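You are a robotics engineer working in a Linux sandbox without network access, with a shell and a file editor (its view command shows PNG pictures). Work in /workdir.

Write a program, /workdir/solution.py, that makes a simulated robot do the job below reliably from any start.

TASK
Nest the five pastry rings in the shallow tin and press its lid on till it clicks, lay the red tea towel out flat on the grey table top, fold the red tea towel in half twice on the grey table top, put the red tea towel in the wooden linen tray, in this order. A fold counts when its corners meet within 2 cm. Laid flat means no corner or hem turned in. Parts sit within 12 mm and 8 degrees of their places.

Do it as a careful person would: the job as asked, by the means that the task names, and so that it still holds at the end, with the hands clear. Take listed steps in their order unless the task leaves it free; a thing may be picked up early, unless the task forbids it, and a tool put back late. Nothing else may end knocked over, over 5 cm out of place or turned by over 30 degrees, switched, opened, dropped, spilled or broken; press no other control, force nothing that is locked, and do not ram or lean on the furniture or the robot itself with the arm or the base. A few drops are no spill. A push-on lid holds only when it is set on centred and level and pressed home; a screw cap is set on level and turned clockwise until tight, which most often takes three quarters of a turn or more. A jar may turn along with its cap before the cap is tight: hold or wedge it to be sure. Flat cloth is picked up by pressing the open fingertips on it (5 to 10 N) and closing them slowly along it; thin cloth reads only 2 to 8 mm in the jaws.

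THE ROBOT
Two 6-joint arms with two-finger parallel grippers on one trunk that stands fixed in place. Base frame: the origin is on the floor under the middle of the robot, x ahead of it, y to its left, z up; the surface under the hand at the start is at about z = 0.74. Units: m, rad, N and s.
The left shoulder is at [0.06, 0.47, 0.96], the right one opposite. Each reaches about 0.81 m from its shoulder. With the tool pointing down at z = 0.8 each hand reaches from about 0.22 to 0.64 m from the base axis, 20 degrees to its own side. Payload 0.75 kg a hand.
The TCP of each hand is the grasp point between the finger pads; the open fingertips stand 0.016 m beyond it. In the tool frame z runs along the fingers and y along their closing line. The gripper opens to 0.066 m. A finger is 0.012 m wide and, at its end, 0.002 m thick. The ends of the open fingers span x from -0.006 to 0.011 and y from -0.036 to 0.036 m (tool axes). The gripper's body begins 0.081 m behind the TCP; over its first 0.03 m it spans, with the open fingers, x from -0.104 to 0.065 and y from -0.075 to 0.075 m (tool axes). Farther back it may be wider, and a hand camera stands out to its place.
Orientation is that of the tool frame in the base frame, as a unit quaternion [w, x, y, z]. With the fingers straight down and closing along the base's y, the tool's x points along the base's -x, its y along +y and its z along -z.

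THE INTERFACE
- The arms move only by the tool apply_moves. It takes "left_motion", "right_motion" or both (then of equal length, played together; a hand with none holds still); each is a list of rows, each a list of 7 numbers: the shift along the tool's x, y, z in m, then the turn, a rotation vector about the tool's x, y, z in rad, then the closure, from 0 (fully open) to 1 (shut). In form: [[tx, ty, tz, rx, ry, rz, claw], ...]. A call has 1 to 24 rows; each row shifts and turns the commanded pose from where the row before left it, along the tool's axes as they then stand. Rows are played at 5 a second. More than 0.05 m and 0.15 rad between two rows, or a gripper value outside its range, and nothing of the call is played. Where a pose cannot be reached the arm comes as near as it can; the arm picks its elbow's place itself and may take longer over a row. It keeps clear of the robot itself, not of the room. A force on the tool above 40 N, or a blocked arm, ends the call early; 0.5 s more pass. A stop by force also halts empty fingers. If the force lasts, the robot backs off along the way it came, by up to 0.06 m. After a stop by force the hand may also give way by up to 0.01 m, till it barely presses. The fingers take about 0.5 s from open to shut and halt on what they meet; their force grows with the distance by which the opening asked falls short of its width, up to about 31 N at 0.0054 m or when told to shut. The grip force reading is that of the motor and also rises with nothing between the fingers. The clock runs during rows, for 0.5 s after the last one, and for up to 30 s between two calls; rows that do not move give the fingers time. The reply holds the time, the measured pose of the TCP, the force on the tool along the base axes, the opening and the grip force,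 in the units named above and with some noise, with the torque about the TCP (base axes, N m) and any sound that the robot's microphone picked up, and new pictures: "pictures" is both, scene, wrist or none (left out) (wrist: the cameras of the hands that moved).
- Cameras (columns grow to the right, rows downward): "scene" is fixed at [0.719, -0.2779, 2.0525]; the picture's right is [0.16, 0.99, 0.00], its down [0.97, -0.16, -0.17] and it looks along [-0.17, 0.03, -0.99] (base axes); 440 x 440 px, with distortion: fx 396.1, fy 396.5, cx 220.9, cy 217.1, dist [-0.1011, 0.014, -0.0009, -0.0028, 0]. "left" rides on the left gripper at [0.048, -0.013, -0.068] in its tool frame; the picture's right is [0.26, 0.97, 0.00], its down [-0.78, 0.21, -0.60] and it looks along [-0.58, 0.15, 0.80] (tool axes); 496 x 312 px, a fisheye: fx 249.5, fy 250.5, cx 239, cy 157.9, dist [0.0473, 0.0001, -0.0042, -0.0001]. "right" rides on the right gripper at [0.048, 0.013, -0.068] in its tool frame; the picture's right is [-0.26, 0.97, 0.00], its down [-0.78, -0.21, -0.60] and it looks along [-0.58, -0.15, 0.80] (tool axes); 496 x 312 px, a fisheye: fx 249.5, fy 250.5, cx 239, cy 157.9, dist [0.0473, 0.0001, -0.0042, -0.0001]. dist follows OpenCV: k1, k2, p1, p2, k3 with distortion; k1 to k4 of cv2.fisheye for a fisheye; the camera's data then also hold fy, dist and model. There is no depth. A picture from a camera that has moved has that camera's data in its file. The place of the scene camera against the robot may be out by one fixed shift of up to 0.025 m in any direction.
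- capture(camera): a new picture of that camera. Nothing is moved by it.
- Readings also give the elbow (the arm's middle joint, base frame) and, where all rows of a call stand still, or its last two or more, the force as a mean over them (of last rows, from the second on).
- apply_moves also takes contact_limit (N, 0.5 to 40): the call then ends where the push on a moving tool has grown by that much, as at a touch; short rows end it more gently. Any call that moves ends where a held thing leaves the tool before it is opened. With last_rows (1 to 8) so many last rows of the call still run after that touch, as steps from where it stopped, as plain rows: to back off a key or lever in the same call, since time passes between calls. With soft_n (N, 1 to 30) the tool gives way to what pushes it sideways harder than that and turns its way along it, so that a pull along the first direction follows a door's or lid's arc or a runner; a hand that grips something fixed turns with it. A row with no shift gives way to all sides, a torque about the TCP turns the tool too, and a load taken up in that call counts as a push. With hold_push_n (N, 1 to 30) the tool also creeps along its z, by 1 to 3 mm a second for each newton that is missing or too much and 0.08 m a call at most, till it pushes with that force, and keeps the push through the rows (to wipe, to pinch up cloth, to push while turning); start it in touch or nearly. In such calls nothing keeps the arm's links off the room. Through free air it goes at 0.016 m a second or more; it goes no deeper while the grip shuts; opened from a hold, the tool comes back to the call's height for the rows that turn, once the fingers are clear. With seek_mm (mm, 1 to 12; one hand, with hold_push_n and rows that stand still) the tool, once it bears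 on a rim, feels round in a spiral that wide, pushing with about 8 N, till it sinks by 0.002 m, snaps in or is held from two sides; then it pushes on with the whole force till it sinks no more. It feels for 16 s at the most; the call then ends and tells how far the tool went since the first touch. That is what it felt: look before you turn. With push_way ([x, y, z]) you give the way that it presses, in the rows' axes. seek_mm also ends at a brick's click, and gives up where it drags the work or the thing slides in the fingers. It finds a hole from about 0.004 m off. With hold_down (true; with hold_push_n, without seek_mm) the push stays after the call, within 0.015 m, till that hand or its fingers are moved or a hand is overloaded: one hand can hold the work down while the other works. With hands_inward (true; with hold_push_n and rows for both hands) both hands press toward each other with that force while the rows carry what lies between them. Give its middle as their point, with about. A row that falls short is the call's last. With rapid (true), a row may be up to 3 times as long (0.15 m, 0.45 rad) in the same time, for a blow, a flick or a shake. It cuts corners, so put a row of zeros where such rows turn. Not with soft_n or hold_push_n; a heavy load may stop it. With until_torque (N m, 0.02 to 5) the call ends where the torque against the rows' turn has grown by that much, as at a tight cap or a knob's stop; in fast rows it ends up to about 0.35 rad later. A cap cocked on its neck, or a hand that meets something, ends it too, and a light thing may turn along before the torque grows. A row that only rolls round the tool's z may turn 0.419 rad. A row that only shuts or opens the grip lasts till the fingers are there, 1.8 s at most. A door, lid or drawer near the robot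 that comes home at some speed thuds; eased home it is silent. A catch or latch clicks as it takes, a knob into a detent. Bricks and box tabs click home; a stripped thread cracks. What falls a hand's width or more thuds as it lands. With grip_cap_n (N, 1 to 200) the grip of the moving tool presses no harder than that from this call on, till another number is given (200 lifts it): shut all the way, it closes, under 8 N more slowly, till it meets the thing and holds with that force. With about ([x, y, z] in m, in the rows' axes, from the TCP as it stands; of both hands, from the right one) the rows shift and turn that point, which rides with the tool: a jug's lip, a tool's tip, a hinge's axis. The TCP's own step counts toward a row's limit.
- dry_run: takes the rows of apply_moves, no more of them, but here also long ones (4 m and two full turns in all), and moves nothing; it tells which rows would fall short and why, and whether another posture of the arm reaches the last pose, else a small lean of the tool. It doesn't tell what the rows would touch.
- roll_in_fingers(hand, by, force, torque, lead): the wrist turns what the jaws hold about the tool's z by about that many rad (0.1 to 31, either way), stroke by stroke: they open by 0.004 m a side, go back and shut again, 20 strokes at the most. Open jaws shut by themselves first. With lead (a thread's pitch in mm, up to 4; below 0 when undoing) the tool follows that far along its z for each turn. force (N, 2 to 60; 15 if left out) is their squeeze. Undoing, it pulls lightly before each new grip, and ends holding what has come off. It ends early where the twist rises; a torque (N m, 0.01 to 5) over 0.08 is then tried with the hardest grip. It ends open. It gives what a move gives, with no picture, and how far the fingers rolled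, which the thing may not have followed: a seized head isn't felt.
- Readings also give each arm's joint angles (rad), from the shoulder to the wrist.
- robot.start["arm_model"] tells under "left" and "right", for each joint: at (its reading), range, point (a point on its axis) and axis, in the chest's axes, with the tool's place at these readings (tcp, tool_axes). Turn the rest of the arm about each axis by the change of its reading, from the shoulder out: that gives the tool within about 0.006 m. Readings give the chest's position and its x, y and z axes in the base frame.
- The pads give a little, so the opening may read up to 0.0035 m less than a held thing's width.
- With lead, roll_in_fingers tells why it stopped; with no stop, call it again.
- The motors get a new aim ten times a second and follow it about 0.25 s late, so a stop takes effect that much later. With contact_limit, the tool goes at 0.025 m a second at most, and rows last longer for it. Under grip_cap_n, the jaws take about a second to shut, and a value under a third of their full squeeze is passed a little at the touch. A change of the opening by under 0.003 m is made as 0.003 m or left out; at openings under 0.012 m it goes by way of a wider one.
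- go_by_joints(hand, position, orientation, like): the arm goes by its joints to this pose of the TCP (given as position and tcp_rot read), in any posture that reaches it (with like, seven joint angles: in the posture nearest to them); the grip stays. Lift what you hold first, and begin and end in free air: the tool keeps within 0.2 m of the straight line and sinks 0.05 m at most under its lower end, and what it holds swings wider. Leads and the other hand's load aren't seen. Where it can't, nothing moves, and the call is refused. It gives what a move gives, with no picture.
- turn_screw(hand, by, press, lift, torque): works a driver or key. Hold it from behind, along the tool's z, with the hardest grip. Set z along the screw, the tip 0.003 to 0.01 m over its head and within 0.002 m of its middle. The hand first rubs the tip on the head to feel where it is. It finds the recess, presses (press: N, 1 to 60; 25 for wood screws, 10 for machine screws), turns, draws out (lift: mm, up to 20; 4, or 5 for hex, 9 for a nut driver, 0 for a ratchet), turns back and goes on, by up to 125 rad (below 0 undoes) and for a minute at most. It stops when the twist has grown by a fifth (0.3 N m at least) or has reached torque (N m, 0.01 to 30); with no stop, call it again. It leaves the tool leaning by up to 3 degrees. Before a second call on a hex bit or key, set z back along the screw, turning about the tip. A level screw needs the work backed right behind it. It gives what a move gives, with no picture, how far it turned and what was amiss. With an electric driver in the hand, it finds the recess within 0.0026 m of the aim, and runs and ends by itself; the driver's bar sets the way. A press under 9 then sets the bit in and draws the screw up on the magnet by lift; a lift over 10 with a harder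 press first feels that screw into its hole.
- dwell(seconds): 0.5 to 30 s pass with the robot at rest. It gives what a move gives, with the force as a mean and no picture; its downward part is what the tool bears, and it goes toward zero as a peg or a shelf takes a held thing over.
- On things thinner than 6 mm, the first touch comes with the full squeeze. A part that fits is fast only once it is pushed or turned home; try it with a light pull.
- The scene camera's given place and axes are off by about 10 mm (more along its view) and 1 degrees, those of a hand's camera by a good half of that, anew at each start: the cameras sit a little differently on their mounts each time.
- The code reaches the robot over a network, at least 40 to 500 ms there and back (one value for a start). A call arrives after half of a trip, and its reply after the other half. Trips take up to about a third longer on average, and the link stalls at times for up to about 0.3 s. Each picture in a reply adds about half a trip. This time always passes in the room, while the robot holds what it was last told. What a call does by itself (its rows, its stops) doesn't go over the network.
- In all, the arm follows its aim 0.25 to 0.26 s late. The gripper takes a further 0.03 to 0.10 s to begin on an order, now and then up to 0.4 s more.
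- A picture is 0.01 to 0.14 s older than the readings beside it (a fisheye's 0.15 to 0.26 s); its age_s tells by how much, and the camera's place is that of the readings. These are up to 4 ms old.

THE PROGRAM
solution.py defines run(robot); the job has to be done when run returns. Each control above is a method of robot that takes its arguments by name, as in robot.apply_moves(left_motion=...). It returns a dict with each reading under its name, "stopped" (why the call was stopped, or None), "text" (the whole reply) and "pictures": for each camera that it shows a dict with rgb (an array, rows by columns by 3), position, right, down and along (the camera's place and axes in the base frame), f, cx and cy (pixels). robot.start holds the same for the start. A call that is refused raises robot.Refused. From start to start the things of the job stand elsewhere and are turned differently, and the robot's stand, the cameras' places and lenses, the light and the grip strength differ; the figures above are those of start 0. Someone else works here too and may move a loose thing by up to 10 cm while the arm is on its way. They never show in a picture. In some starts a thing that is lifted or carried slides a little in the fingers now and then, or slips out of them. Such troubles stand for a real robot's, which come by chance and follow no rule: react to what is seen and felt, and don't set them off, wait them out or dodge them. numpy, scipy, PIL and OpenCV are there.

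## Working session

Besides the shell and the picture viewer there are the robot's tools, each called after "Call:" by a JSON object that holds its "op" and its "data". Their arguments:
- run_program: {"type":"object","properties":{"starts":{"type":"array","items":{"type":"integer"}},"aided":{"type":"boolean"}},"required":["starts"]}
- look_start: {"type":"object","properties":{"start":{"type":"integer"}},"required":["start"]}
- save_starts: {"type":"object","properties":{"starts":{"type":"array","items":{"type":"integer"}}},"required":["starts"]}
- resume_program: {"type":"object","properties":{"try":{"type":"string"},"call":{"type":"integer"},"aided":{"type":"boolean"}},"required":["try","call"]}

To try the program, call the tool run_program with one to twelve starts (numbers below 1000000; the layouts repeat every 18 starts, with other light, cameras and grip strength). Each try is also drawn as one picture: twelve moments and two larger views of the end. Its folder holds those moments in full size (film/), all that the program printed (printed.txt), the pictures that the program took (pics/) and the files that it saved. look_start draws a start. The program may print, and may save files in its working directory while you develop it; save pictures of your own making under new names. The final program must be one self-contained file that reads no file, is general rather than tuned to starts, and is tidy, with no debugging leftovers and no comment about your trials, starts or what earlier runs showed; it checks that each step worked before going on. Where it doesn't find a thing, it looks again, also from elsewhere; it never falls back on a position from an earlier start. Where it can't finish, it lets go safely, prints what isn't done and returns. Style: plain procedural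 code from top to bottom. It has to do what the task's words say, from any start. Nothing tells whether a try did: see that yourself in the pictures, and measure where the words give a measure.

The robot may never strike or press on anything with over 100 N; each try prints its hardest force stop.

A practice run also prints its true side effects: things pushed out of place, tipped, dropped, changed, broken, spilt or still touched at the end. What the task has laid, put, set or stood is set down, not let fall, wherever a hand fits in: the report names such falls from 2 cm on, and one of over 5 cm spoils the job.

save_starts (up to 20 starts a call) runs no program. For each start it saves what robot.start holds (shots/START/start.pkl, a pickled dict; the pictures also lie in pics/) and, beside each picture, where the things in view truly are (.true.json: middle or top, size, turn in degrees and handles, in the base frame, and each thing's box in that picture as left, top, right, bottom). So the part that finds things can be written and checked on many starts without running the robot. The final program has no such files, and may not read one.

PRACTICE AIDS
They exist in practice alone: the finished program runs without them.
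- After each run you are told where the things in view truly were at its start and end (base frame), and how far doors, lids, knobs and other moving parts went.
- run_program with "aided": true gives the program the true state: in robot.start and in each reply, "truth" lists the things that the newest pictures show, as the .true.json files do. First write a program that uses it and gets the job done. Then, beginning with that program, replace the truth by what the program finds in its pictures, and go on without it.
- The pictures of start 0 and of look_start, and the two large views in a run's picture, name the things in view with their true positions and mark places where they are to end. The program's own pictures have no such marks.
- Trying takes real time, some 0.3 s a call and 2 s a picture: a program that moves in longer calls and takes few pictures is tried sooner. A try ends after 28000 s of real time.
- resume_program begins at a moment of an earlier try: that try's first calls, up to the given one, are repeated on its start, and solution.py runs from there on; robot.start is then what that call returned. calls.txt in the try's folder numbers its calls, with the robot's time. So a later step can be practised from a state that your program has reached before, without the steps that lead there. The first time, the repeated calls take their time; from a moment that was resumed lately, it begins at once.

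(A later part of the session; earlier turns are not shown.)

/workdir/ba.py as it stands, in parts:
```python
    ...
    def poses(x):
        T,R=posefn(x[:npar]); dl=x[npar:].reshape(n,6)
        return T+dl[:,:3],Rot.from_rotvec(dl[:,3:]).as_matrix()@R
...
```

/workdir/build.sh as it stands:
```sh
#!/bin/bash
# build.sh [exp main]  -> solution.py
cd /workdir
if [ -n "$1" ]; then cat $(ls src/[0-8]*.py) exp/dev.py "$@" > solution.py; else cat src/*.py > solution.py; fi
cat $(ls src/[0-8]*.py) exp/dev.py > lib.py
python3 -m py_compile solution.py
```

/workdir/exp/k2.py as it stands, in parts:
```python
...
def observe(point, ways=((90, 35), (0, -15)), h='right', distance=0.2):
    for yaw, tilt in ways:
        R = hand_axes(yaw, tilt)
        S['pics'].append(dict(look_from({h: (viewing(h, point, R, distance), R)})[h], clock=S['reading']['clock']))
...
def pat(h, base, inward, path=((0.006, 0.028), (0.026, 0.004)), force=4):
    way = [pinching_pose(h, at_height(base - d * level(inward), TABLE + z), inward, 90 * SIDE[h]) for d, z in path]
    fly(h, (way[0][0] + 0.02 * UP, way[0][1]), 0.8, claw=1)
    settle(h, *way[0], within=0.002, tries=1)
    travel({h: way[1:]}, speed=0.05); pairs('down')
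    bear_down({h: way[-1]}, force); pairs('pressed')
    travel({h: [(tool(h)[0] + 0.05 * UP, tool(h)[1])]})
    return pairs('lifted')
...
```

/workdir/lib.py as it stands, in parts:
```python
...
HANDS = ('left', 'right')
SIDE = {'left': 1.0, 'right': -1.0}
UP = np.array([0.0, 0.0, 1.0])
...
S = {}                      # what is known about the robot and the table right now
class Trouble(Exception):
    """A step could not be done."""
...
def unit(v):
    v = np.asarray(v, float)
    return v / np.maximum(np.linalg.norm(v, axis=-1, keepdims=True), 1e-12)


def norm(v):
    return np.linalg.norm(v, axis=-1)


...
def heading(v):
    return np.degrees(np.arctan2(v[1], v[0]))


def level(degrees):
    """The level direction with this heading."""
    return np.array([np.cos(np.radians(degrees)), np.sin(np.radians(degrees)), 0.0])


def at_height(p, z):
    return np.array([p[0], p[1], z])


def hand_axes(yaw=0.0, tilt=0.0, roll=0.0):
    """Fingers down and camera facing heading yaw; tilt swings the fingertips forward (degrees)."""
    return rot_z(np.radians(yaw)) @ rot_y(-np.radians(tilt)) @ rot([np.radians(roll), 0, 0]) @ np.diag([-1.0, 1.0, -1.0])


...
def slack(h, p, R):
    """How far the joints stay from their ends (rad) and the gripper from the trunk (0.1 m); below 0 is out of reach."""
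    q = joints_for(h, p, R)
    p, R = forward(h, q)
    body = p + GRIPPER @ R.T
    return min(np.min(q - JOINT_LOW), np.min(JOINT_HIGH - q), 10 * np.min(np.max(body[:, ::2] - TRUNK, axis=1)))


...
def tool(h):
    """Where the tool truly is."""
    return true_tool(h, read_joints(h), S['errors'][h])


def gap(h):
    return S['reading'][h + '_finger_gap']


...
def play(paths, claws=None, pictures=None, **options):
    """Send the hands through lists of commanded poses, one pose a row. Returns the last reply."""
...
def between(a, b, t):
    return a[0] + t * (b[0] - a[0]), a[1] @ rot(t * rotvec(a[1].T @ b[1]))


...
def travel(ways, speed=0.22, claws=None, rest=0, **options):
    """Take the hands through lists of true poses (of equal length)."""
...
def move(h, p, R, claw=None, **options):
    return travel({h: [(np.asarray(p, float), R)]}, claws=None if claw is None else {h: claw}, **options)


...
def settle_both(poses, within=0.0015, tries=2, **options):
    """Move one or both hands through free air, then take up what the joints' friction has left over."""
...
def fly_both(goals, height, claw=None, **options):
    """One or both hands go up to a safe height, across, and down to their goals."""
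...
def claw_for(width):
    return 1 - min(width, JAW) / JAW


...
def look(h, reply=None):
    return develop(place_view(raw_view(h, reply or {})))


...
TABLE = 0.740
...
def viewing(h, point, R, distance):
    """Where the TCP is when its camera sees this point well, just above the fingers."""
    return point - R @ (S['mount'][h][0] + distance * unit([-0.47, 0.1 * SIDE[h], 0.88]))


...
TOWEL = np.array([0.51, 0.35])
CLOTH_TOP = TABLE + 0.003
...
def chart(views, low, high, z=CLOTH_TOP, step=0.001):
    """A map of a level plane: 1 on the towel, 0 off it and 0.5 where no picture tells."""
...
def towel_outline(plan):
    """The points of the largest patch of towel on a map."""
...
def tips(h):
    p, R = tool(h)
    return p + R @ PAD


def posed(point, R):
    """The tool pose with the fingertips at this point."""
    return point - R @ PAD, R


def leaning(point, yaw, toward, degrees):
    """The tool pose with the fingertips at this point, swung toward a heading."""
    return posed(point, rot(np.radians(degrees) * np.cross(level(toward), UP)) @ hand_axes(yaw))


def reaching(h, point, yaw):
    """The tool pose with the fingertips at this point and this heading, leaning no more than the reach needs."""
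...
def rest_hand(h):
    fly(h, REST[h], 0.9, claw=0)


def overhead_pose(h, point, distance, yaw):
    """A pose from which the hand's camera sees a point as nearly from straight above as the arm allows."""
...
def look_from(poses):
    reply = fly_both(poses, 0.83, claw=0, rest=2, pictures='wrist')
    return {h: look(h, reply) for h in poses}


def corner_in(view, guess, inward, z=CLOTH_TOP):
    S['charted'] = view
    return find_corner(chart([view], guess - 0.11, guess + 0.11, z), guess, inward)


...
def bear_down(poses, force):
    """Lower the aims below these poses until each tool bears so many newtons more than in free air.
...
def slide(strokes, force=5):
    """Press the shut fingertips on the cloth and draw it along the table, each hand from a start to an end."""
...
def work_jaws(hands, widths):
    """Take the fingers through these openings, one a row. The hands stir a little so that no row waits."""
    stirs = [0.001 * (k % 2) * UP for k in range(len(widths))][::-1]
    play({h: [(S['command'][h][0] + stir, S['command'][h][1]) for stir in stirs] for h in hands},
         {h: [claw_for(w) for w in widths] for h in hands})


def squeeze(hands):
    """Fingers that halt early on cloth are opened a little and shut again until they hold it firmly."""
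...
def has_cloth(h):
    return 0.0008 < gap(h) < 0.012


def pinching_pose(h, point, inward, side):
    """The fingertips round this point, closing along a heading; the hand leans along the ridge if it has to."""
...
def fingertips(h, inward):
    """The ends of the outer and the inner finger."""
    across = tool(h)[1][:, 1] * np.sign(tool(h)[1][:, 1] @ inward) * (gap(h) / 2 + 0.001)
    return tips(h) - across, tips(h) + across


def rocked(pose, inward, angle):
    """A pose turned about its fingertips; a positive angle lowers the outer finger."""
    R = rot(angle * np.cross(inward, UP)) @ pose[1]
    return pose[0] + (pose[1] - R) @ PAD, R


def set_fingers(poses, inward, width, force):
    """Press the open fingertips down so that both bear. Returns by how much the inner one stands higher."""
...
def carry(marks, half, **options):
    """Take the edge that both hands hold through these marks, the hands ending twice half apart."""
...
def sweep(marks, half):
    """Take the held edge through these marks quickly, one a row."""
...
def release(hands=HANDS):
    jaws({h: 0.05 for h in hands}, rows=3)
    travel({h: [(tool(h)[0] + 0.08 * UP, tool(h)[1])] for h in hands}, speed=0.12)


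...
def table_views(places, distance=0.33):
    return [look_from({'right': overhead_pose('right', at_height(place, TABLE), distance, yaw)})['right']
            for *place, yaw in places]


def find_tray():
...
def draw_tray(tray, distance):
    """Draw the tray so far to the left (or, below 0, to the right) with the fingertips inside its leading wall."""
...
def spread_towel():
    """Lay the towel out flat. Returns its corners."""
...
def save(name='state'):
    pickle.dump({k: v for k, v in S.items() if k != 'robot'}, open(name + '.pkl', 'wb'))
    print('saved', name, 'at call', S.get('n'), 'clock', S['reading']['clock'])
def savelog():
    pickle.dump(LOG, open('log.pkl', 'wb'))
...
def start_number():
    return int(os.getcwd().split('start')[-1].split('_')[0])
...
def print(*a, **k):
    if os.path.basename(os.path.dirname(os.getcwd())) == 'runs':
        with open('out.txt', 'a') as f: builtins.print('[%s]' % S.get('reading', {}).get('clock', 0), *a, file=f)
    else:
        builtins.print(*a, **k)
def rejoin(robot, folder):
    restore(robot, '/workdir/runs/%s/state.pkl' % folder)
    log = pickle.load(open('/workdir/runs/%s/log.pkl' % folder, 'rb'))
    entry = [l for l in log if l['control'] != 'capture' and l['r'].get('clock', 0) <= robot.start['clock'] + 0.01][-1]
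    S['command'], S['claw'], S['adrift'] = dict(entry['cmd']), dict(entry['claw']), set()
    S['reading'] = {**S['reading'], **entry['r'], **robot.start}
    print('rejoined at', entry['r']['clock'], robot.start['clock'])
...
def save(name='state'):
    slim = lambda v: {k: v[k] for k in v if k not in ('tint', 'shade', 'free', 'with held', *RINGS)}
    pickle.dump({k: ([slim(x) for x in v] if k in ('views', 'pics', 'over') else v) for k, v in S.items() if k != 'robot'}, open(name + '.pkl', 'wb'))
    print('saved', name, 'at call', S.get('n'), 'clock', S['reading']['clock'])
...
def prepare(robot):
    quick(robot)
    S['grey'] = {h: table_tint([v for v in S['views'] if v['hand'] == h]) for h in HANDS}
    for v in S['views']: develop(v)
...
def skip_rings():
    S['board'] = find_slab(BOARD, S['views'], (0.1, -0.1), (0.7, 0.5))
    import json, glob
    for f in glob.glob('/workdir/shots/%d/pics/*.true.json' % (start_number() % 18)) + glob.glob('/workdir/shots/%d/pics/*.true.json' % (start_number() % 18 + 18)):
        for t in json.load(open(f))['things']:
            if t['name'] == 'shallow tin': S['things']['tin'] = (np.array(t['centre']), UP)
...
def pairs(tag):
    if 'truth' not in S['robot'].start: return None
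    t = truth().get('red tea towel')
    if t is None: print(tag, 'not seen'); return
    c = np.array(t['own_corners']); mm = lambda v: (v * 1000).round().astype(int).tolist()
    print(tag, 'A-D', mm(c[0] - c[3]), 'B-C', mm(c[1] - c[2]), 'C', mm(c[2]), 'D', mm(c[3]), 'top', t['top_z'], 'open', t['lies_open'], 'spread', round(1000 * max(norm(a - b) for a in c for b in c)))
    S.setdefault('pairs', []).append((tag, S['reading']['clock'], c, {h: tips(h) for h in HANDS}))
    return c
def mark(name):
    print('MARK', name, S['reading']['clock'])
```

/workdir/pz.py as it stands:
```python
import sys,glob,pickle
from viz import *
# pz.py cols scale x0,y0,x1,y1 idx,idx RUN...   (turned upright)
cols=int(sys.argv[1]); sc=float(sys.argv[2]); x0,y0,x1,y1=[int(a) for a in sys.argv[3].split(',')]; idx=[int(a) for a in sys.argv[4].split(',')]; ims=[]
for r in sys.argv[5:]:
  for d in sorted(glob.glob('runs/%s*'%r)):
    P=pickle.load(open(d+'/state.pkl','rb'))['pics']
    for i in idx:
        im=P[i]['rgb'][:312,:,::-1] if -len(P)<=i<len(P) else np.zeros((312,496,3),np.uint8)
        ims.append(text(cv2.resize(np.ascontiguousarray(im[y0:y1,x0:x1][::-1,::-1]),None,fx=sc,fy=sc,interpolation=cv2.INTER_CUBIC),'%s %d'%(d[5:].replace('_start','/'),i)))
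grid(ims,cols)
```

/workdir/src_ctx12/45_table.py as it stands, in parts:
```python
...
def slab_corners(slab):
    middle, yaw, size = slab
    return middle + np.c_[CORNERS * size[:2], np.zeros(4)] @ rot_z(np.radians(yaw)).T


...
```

View /workdir/v/a.png

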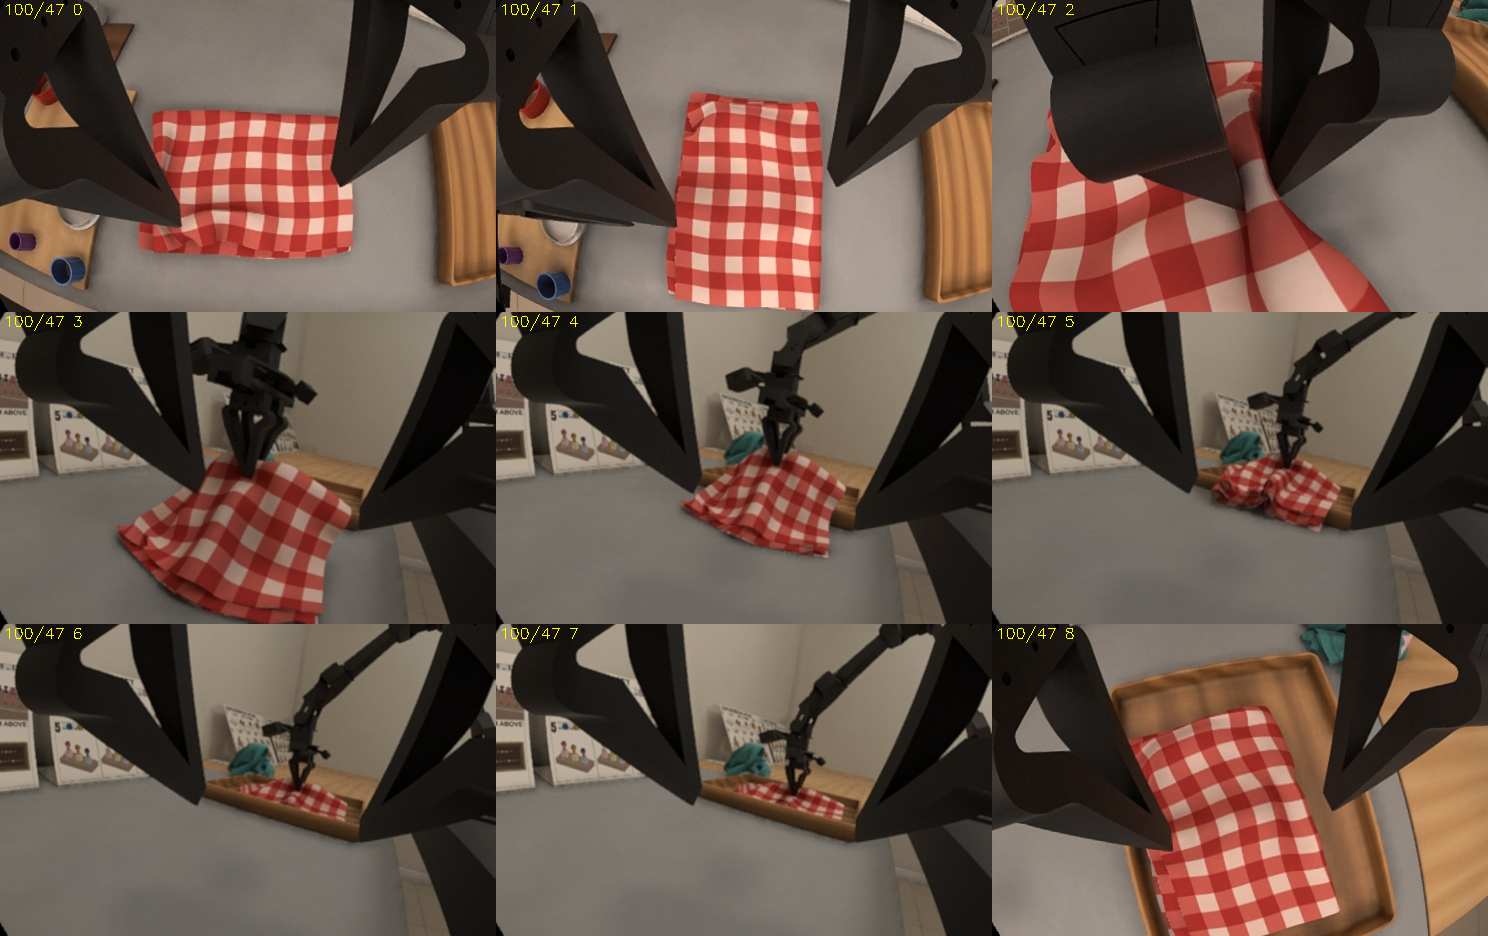

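```bash
cd /workdir && cat > exp/e67.py <<'EOF'
def run(robot):
    rejoin(robot, '090_start%d' % start_number()); S['pics'] = []; S['limit'] = 300
    try:
        c = pairs('start'); base = tips('right'); print('base from B', (base - c[1]).round(4))
        pat('right', base, 45, ((0.009, 0.03), (0.012, 0.012), (0.018, 0.003)))
        observe(at_height(c[2], TABLE) + [0.03, 0.02, 0.01], ((95, 35),), distance=0.16)
    except Exception:
        print(traceback.format_exc()[-600:])
    save(); savelog()
EOF
./build.sh exp/k2.py exp/e67.py
```

```text
(no output)
```

Call:
{"op": "resume_program", "data": {"try": "090_start40", "call": 61, "aided": true}}

```text
start 40: the program ran to its end; ended at 129 s after 13 calls; force stops 0; side effects: linen tray was pushed out of place; picture: runs/101_start40/film.png
truly, at the start (base frame, m): shallow tin middle [0.366, 0.131, 0.759], turned -87.0 degrees; purple pastry ring middle [0.309, 0.199, 0.767], turned -61.0 degrees; blue pastry ring middle [0.534, 0.192, 0.756], turned -86.0 degrees; green pastry ring middle [0.241, 0.251, 0.767], turned 44.0 degrees; yellow pastry ring middle [0.401, 0.253, 0.767], turned -49.0 degrees; red pastry ring middle [0.449, 0.093, 0.767], turned -174.0 degrees; deep tin lid middle [0.62, 0.172, 0.775], turned 9.0 degrees; red tea towel middle [0.437, -0.121, 0.757], its own corners [[0.315, -0.047, 0.77], [0.35, -0.241, 0.741], [0.578, -0.209, 0.755], [0.561, -0.054, 0.741]], 25% lying open; grey table top top [0.598, -0.123, 0.74], turned -90.0 degrees; linen tray top [0.462, -0.46, 0.746], turned -82.0 degrees
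truly, at the end (base frame, m): shallow tin middle [0.366, 0.131, 0.759], turned -87.0 degrees; purple pastry ring middle [0.309, 0.199, 0.767], turned -61.0 degrees; blue pastry ring middle [0.534, 0.192, 0.756], turned -86.0 degrees; green pastry ring middle [0.241, 0.251, 0.767], turned 44.0 degrees; yellow pastry ring middle [0.401, 0.253, 0.767], turned -49.0 degrees; red pastry ring middle [0.449, 0.093, 0.767], turned -174.0 degrees; deep tin lid middle [0.62, 0.172, 0.775], turned 9.0 degrees; red tea towel middle [0.378, -0.165, 0.743], its own corners [[0.256, -0.007, 0.745], [0.283, -0.342, 0.752], [0.264, -0.348, 0.741], [0.269, 0.001, 0.741]], 50% lying open; grey table top top [0.598, -0.123, 0.74], turned -90.0 degrees; linen tray top [0.468, -0.519, 0.746], turned -84.0 degrees; wooden linen tray middle [0.468, -0.519, 0.757], turned -84.0 degrees; pastry board middle [0.364, 0.176, 0.746], turned -87.0 degrees; wooden coaster middle [0.612, 0.156, 0.744], turned -58.0 degrees
```

```bash
cd /workdir; for d in runs/101*; do grep -E "A-D|Error|line|base" $d/out.txt | cut -c1-200; done; python3 pz.py 2 2 60,30,420,200 0 097 101
```

```text
[111.2] start A-D [-13, -8, 4] B-C [20, 9, 5] C [266, -348, 741] D [269, 1, 741] top 0.76 open 0.49 spread 349
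[111.2] base from B [0.0178 0.0239 0.1035]
[116.3] down A-D [-13, -8, 4] B-C [20, 7, 10] C [266, -348, 741] D [269, 1, 741] top 0.76 open 0.49 spread 349
[120.1] pressed A-D [-13, -8, 4] B-C [19, 7, 10] C [265, -348, 741] D [269, 1, 741] top 0.76 open 0.49 spread 349
[121.8] lifted A-D [-13, -8, 4] B-C [19, 6, 11] C [264, -348, 741] D [269, 1, 741] top 0.76 open 0.5 spread 349
```

View /workdir/v/a.png

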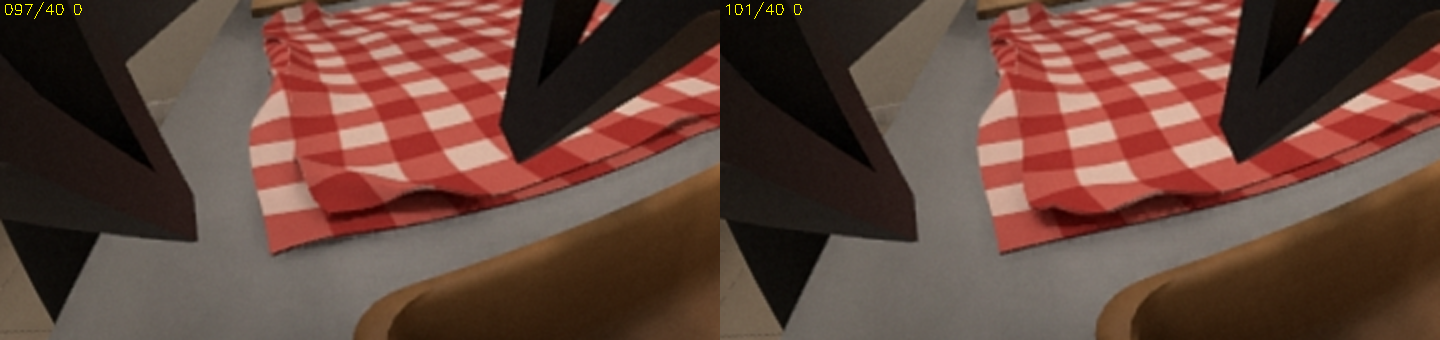

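```bash
cd /workdir && cat > exp/m2.py <<'EOF'
import traceback
def variant(base): return int(os.path.basename(os.getcwd())[:3]) - base
def keep(tag, views):
    for v in views: S['pics'].append(dict(v, clock=S['reading']['clock'], tag=tag))
def snap(tag, *hands): keep(tag, [look(h) for h in hands])
def stack(tag):
    c = pairs(tag)
    if c is not None: print('STACK', tag, 'A,B,C from D', ((c - c[3]) * 1000).round().astype(int).tolist()[:3], 'tips', ((tips('right') - c[3]) * 1000).round().astype(int).tolist(), 'spread', round(1000 * max(norm(a - b) for a in c for b in c)))
    return c
def seen(found): return {h: (f[0].round(4).tolist(), round(f[1]), round(float(f[2]), 2)) for h, f in found.items()}
def observe(point, ways=((90, 35), (0, -15)), h='right', distance=0.2):
    for yaw, tilt in ways:
        R = hand_axes(yaw, tilt)
        keep('observe', [look_from({h: (viewing(h, point, R, distance), R)})[h]])
def see_corners(guesses, tag='corner'):
    views = look_from({h: overhead_pose(h, place + 0.02 * level(inward), 0.19, yaw) for h, (place, inward, yaw) in guesses.items()})
    keep(tag, views.values())
    return {h: corner_in(views[h], place, inward, place[2]) for h, (place, inward, _) in guesses.items()}
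def scrape(poses, inward, width):
    steps = set_fingers(poses, inward, width, 7)
    pins = {h: fingertips(h, inward[h])[1] for h in poses}
    start, lead = dict(S['command']), {h: 0.003 * inward[h] for h in poses}
    widths, smooth = np.linspace(width, 0.012, 11), True
    for first in (1, 6):
        paths = {}
        for h in poses:
            step = np.clip(steps[h], 0.0, 0.005)
            paths[h] = [rocked((start[h][0] + lead[h] + inward[h] * (width - w) / 2, start[h][1]), inward[h],
                               step / (max(w, 0.016) + 0.002) - step / (width + 0.002)) for w in widths[first:first + 5]]
            paths[h].append((paths[h][-1][0] - 0.001 * UP, paths[h][-1][1]))
        if play(paths, {h: [claw_for(w) for w in widths[first - 1:first + 5]] for h in poses})['stopped']:
            smooth = False
            break
        for h in poses:
            lead[h] = lead[h] + 0.7 * ((pins[h] - fingertips(h, inward[h])[1]) @ inward[h]) * inward[h]
    if smooth:
        work_jaws(poses, [0.0, 0.0])
        squeeze(poses)
    S['adrift'].clear()
    travel({h: [posed(tips(h) + 0.025 * UP, R)] for h, (p, R) in poses.items()}, speed=0.08)
    print('scraped', smooth, [(h, gap(h), S['reading'][h + '_grip_force']) for h in poses])
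    return smooth and all(has_cloth(h) for h in poses)
def grip_corners(guesses, sides, tag):
    width = 0.054
    for _ in range(5):
        found = see_corners(guesses, tag)
        print('corners', tag, seen(found)); pairs(tag)
        guesses = {h: (at_height(tip, guesses[h][0][2]), *guesses[h][1:]) for h, (tip, _, _) in found.items()}
        too_near = {h: tip + 0.05 * level(way) for h, (tip, way, _) in found.items() if tip[0] < 0.232}
        if too_near:
            slide({h: (start, start + [0.255 - found[h][0][0], 0, 0]) for h, start in too_near.items()})
        elif scrape({h: pinching_pose(h, at_height(tip, CLOTH_TOP) + (width / 2 - 0.004) * level(way), way, sides[h])
                     for h, (tip, way, _) in found.items()}, {h: level(way) for h, (_, way, _) in found.items()}, width):
            depth = {h: float((tips(h) - tip) @ level(way)) for h, (tip, way, _) in found.items()}
            print('depth', tag, {h: round(1000 * d) for h, d in depth.items()})
            return depth
        else:
            release()
    raise Trouble('a corner of the towel could not be pinched up')
def pinch_corners(corners, tag='flatten'):
    S['facing'] = {'left': 45, 'right': -45}
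    return grip_corners({h: (corners[h], -45 * SIDE[h], 0) for h in HANDS}, {'left': 90, 'right': -90}, tag)
HALF_GRIP = 0.146
def draw_out_corners(corners):
    for h in ('right', 'left'):
        tip, inward, _ = see_corners({h: (corners[h], -45 * SIDE[h], 0)})[h]
        corners[h] = np.array([0.248, S['lane'] + 0.16 * SIDE[h], CLOTH_TOP])
        slide({h: (tip + 0.022 * level(inward), corners[h] + 0.022 * level(inward))})
        if h == 'right':
            move(h, *overhead_pose(h, corners[h], 0.19, 0))
def clear_lane():
    left = min(*slab_corners(S['board'])[:, 1], S['things']['tin'][0][1] - 0.036, 0.11)
    S['lane'] = left - 0.035 - TOWEL[1] / 2
    S['tray home'] = S['tray'] = find_tray()
    for _ in range(3):
        overlap = slab_corners(S['tray'])[:, 1].max() - (S['lane'] - TOWEL[1] / 2 - 0.04)
        if overlap < 0:
            return
        draw_tray(S['tray'], -overlap - 0.014)
        S['tray'] = find_tray()
    raise Trouble('the tray would not move aside')
def first_fold(corners):
    depth = pinch_corners({'left': corners[0], 'right': corners[1]}, 'grip 1'); pairs('scraped 1'); mark('scraped 1')
    S['f1'] = depth
    return lay_first()
def lay_first(drag=0.04):
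    x, y, half = 0.25, S['lane'], HALF_GRIP
    carry([(0.36, y, TABLE + 0.2, 0), (0.36, y, TABLE + 0.5, 0), (x + 0.01, y, TABLE + 0.5, 0), (x, y, TABLE + 0.485, 0)], half, rest=10)
    pairs('hang')
    carry([(x + 0.03, y, TABLE + 0.47, 0), (x + 0.05 + drag, y, TABLE + 0.46, 0)], half, speed=0.08)
    x += drag
    stroke = [(0.06, 0.456), (0.085, 0.438), (0.12, 0.405), (0.16, 0.363), (0.2, 0.322), (0.24, 0.282), (0.27, 0.252), (0.285, 0.242), (0.29, 0.237)]
    sweep([(x + ahead, y, TABLE + z, 0) for ahead, z in stroke], half)
    carry([(x + 0.22, y, TABLE + 0.21, 0), (x + 0.15, y, TABLE + 0.15, 0), (x + 0.1, y, TABLE + 0.1, 0)], half, speed=0.15, rest=2)
    snap('near 1', *HANDS); c = pairs('near'); mark('near 1')
    return finish_first()
def finish_first(height=0.026):
    c = pairs('near'); half = HALF_GRIP
    below = {'left': at_height(c[3], 0), 'right': at_height(c[2], 0)}
    across = unit(below['left'] - below['right']); ahead = np.cross(across, UP); middle = (below['left'] + below['right']) / 2 + 0.003 * across
    inset = {'left': 0.045, 'right': 0.028}
    goals = {h: reaching(h, middle + SIDE[h] * half * across + inset[h] * ahead + (TABLE + height) * UP, heading(ahead) + S['facing'][h]) for h in HANDS}
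    travel({h: [(p + [0.012, 0, 0.02], R)] for h, (p, R) in goals.items()}, speed=0.08, rest=1); snap('hover 1', *HANDS); pairs('hover')
    settle_both(goals, speed=0.06, rest=1)
    c = pairs('over'); print('tips from corners', ((tips('left') - c[3]) * 1000).round(), ((tips('right') - c[2]) * 1000).round())
    release()
    c = pairs('FOLD1'); mark('fold 1')
    print('fold 1 seen', seen(see_corners({'left': (at_height(c[3], CLOTH_TOP), -45, 0), 'right': (at_height(c[2], CLOTH_TOP), 45, 0)}, 'fold 1'))); pairs('fold 1')
    return c
def turn_on_table(middle, goal, turn, radius, halfway=105):
    ways = {h: [] for h in HANDS}
    for t in np.linspace(0, 1, 13):
        share = min(1.0, 1.2 * t)
        place = middle + t ** 2 * (goal - middle) + np.sin(np.pi * share) * np.array([0.01, -0.02, 0])
        across = halfway + (share - 0.5) * turn
        for h in HANDS:
            point = at_height(place, CLOTH_TOP) + SIDE[h] * (radius + min(0.002, 0.01 * t)) * level(across)
            ways[h].append(reaching(h, point, across - 100 + 20 * SIDE[h]))
    print('turn slack', [min(round(float(slack(h, *p)), 2) for p in w) for h, w in ways.items()])
    fly_both({h: (way[0][0] + 0.04 * UP, way[0][1]) for h, way in ways.items()}, 0.81, claw=1)
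    aims = bear_down({h: way[0] for h, way in ways.items()}, 5)
    travel({h: [(p + aims[h] - way[0][0], R) for p, R in way[1:]] for h, way in ways.items()}, speed=0.08)
    travel({h: [(tool(h)[0] + 0.04 * UP, tool(h)[1])] for h in HANDS})
def turn_half(c):
    ahead = heading(c[3] - c[2]) - 90
    middle = at_height((c[2] + c[3]) / 2 + 0.12 * level(ahead), CLOTH_TOP)
    goal = np.array([0.39, min(S['lane'] + 0.06, -0.1), CLOTH_TOP])
    turn_on_table(middle, goal, 100 - ahead, 0.105)
    c = pairs('turned'); mark('turned')
    return c
def grab_far(c):
    ahead = heading(c[2] - c[3])
    guess = {'right': at_height(c[2], CLOTH_TOP), 'left': at_height(c[2], CLOTH_TOP + 0.008) + 0.24 * level(ahead + 90)}
    depth = grip_corners({h: (guess[h], ahead - 135 * SIDE[h], -30) for h in HANDS}, {'left': 90, 'right': 90}, 'grip 2')
    c = pairs('scraped 2')
    print('tails', ((c[1] - tips('right')) * 1000).round(), ((c[2] - tips('right')) * 1000).round())
    S['facing'] = {'left': -45, 'right': -135}
    middle, half = (tips('left') + tips('right')) / 2, norm((tips('left') - tips('right'))[:2]) / 2 + 0.002
    ahead = heading(tips('left') - tips('right')) - 90
    S['f2'] = half, depth, ahead
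    carry([(*(middle + 0.02 * level(ahead))[:2], TABLE + 0.165, ahead)], half, speed=0.15, rest=1)
    snap('drawn out', *HANDS); pairs('drawn out'); mark('drawn out')
def flip(lean=(25, 45), height=0.027, width=0.03, over=0.004):
    half, depth, ahead = S['f2']; lean = dict(zip(HANDS, lean))
    c = pairs('before flip')
    u, v = level(ahead), level(ahead + 90)
    corner = at_height((c[0] + c[3]) / 2, TABLE + height) - over * u
    end = {'right': corner + depth['right'] * level(ahead + 45)}
    end['left'] = end['right'] + 2 * half * v
    ways = {}
    for h in HANDS:
        start = tips(h); ways[h] = []
        for t, z in ((0.3, 0.145), (0.55, 0.12), (0.78, 0.08), (0.92, 0.05), (1.0, height)):
            p = at_height(start + t * (end[h] - start), TABLE + z)
            upright = reaching(h, p, ahead + S['facing'][h] - 90 * SIDE[h] * t)
            ways[h].append(posed(p, between(upright, leaning(p, ahead + S['facing'][h] - 90 * SIDE[h] * t, ahead - 45 * SIDE[h], lean[h]), min(1, 1.3 * t))[1]))
        print(h, 'slack', [round(float(slack(h, *pose)), 2) for pose in ways[h]])
    travel({h: w[:4] for h, w in ways.items()}, speed=0.12, rest=1); snap('hover 2', *HANDS); pairs('hover 2'); mark('hover 2')
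    settle_both({h: w[4] for h, w in ways.items()}, speed=0.06, rest=1)
    stack('over'); mark('over 2')
    held = {h: tips(h) for h in HANDS}
    work_jaws(HANDS, [width] * 4)
    out = {h: level(ahead + 125 * SIDE[h]) for h in HANDS}
    travel({h: [(tool(h)[0] + 0.025 * out[h] + 0.014 * UP, tool(h)[1]), (tool(h)[0] + 0.03 * out[h] + 0.07 * UP, tool(h)[1])] for h in HANDS}, speed=0.08)
    stack('released'); mark('released')
    S['ears'] = {h: (held[h] - depth[h] * level(ahead - 45 * SIDE[h]), ahead - 45 * SIDE[h]) for h in HANDS}
def comb(ears, heights={'left': 0.022, 'right': 0.013}, start=0.055, end=0.014, force=4):
    ways = {h: [pinching_pose(h, at_height(corner + d * level(inward), TABLE + z), inward, 90 * SIDE[h]) for d, z in ((start, heights[h]), (end, heights[h]), (end, 0.006))] for h, (corner, inward) in ears.items()}
    fly_both({h: (way[0][0] + 0.03 * UP, way[0][1]) for h, way in ways.items()}, 0.81, claw=1)
    settle_both({h: way[0] for h, way in ways.items()}, within=0.002)
    travel({h: [way[1]] for h, way in ways.items()}, speed=0.06)
    bear_down({h: way[2] for h, way in ways.items()}, force); stack('pressed')
    travel({h: [(tool(h)[0] + 0.05 * UP, tool(h)[1])] for h in ways})
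def find_stack(guess, spine, tag='stack'):
    views = table_views([(*guess[:2], 20)], 0.3); keep(tag, views)
    outline = towel_outline(chart(views, guess - 0.2, guess + 0.2, TABLE + 0.008, 0.002))
    (x, y), size, angle = cv2.minAreaRect((1000 * outline[:, :2]).astype(np.float32))
    quarter = round((spine - angle) / 90)
    size = np.array(size)[::-1 if quarter % 2 else 1] / 1000
    print('stack', round(x), round(y), size, angle + 90 * quarter)
    return np.array([x / 1000, y / 1000, CLOTH_TOP]), angle + 90 * quarter, size
def neaten():
    comb({'right': S['ears']['right']})
    corner, inward = S['ears']['right']
    print('fold 2 seen', seen(see_corners({'right': (at_height(corner, CLOTH_TOP), inward, 0)}, 'fold 2')))
    stack('FOLD2'); mark('fold 2')
def face_tray():
    corner, inward = S['ears']['right']; ahead = inward - 45
    rest_hand('left')
    middle, spine, size = find_stack(corner + 0.085 * level(ahead) + 0.125 * level(ahead + 90), ahead)
    S['tray yaw'] = yaw = (S['tray home'][1] + 90) % 180 - 90
    turn = yaw - 90 - spine
    S['spun'] = goal = np.array([0.41, min(S['lane'] + 0.05, -0.11), CLOTH_TOP])
    turn_on_table(middle, goal, turn, 0.095, spine + 130 + turn / 2)
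    stack('spun'); rest_hand('left'); mark('spun')
    for _ in range(3):
        astray = S['tray home'][0][1] - S['tray'][0][1]
        if abs(astray) < 0.015: break
        draw_tray(S['tray'], astray)
        S['tray'] = find_tray()
    mark('tray home')
def to_tray(lift=0.1, width=0.058):
    h, yaw = 'right', (S['tray'][1] + 90) % 180 - 90
    middle, spine, size = find_stack(S['spun'], yaw - 90)
    inward = spine + 180
    scrape({h: pinching_pose(h, middle + (size[0] / 2 + 0.004 - width / 2) * level(spine), inward, -90)}, {h: level(inward)}, width)
    stack('gripped'); mark('gripped')
    back = level(yaw + 90)
    start, end = tips(h), at_height(S['tray'][0] - 0.052 * back, TABLE + 0.022)
    way = [at_height(start + t * (end - start), TABLE + z) for t, z in ((0.06, lift), (0.45, lift), (0.82, 0.9 * lift), (0.95, 0.045), (1.0, 0.022))]
    travel({h: [reaching(h, p, yaw) for p in way]}, speed=0.1)
    work_jaws([h], [0.05] * 4)
    travel({h: [(tool(h)[0] + 0.08 * UP, tool(h)[1])]}, speed=0.1)
    c = stack('TRAY'); mark('in tray')
    keep('tray', table_views([(*S['tray'][0][:2], 0)], 0.3))
    keep('tray corner', table_views([(*(c.mean(0) + [0.02, -0.02, 0])[:2], 0)], 0.19)); pairs('tray')
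EOF
cat > exp/e69.py <<'EOF'
def run(robot):
    prepare(robot); S['limit'] = 520; S['pics'] = []
    try:
        skip_rings(); rest_hand('left'); clear_lane()
        corners = spread_towel(); mark('flat')
        c = first_fold(corners)
        grab_far(turn_half(c))
        flip(); neaten(); face_tray(); to_tray()
        print('DONE')
    except Exception:
        print(traceback.format_exc()[-600:])
    save(); savelog()
EOF
./build.sh exp/m2.py exp/e69.py; python3 -c "import solution"; sed -n '/^def find_slab/,/^def slab_corners/p' src/45_table.py
```

```text
def find_slab(size, views, low, high):
    """The wooden rectangle of this size within these bounds, or None."""
    step = 0.003
    points = plane(low, high, TABLE + size[2], step)
    wood = mosaic(views, points, woodiness)
    patch = plane((-0.24, -0.24), (0.241, 0.241), 0, step)
    best = (0.0, None)
    for yaw in np.arange(-90, 90, 1.5):
        depth = inside((np.zeros(3), yaw, size), patch)
        within, without = (np.clip(1 - np.abs(depth - d) / 0.008, 0, 1) for d in (0.008, -0.008))
        answer = cv2.filter2D(wood, -1, (within / within.sum() - without / without.sum()).astype(np.float32),
                              borderType=cv2.BORDER_CONSTANT)
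        if answer.max() > best[0]:
            best = (answer.max(), (points[np.unravel_index(answer.argmax(), answer.shape)], yaw, size))
    return best[1] if best[0] > 0.5 else None


def find_tub(views):
    """The ground that the blue tub covers, as points that the left hand has to keep clear of."""
    top, foot = (plane((0.3, 0.2), (0.8, 0.6), z, 0.004) for z in (TUB_TOP - 0.003, TABLE + 0.01))
    blue = np.minimum(mosaic(views, top, blueness, 20), mosaic(views, foot, blueness, 20)) > 0.5
    covered = cv2.dilate(cv2.morphologyEx(blue.astype(np.uint8), cv2.MORPH_OPEN, disc(6)), disc(1))
    return cKDTree(top[covered > 0, :2])
```

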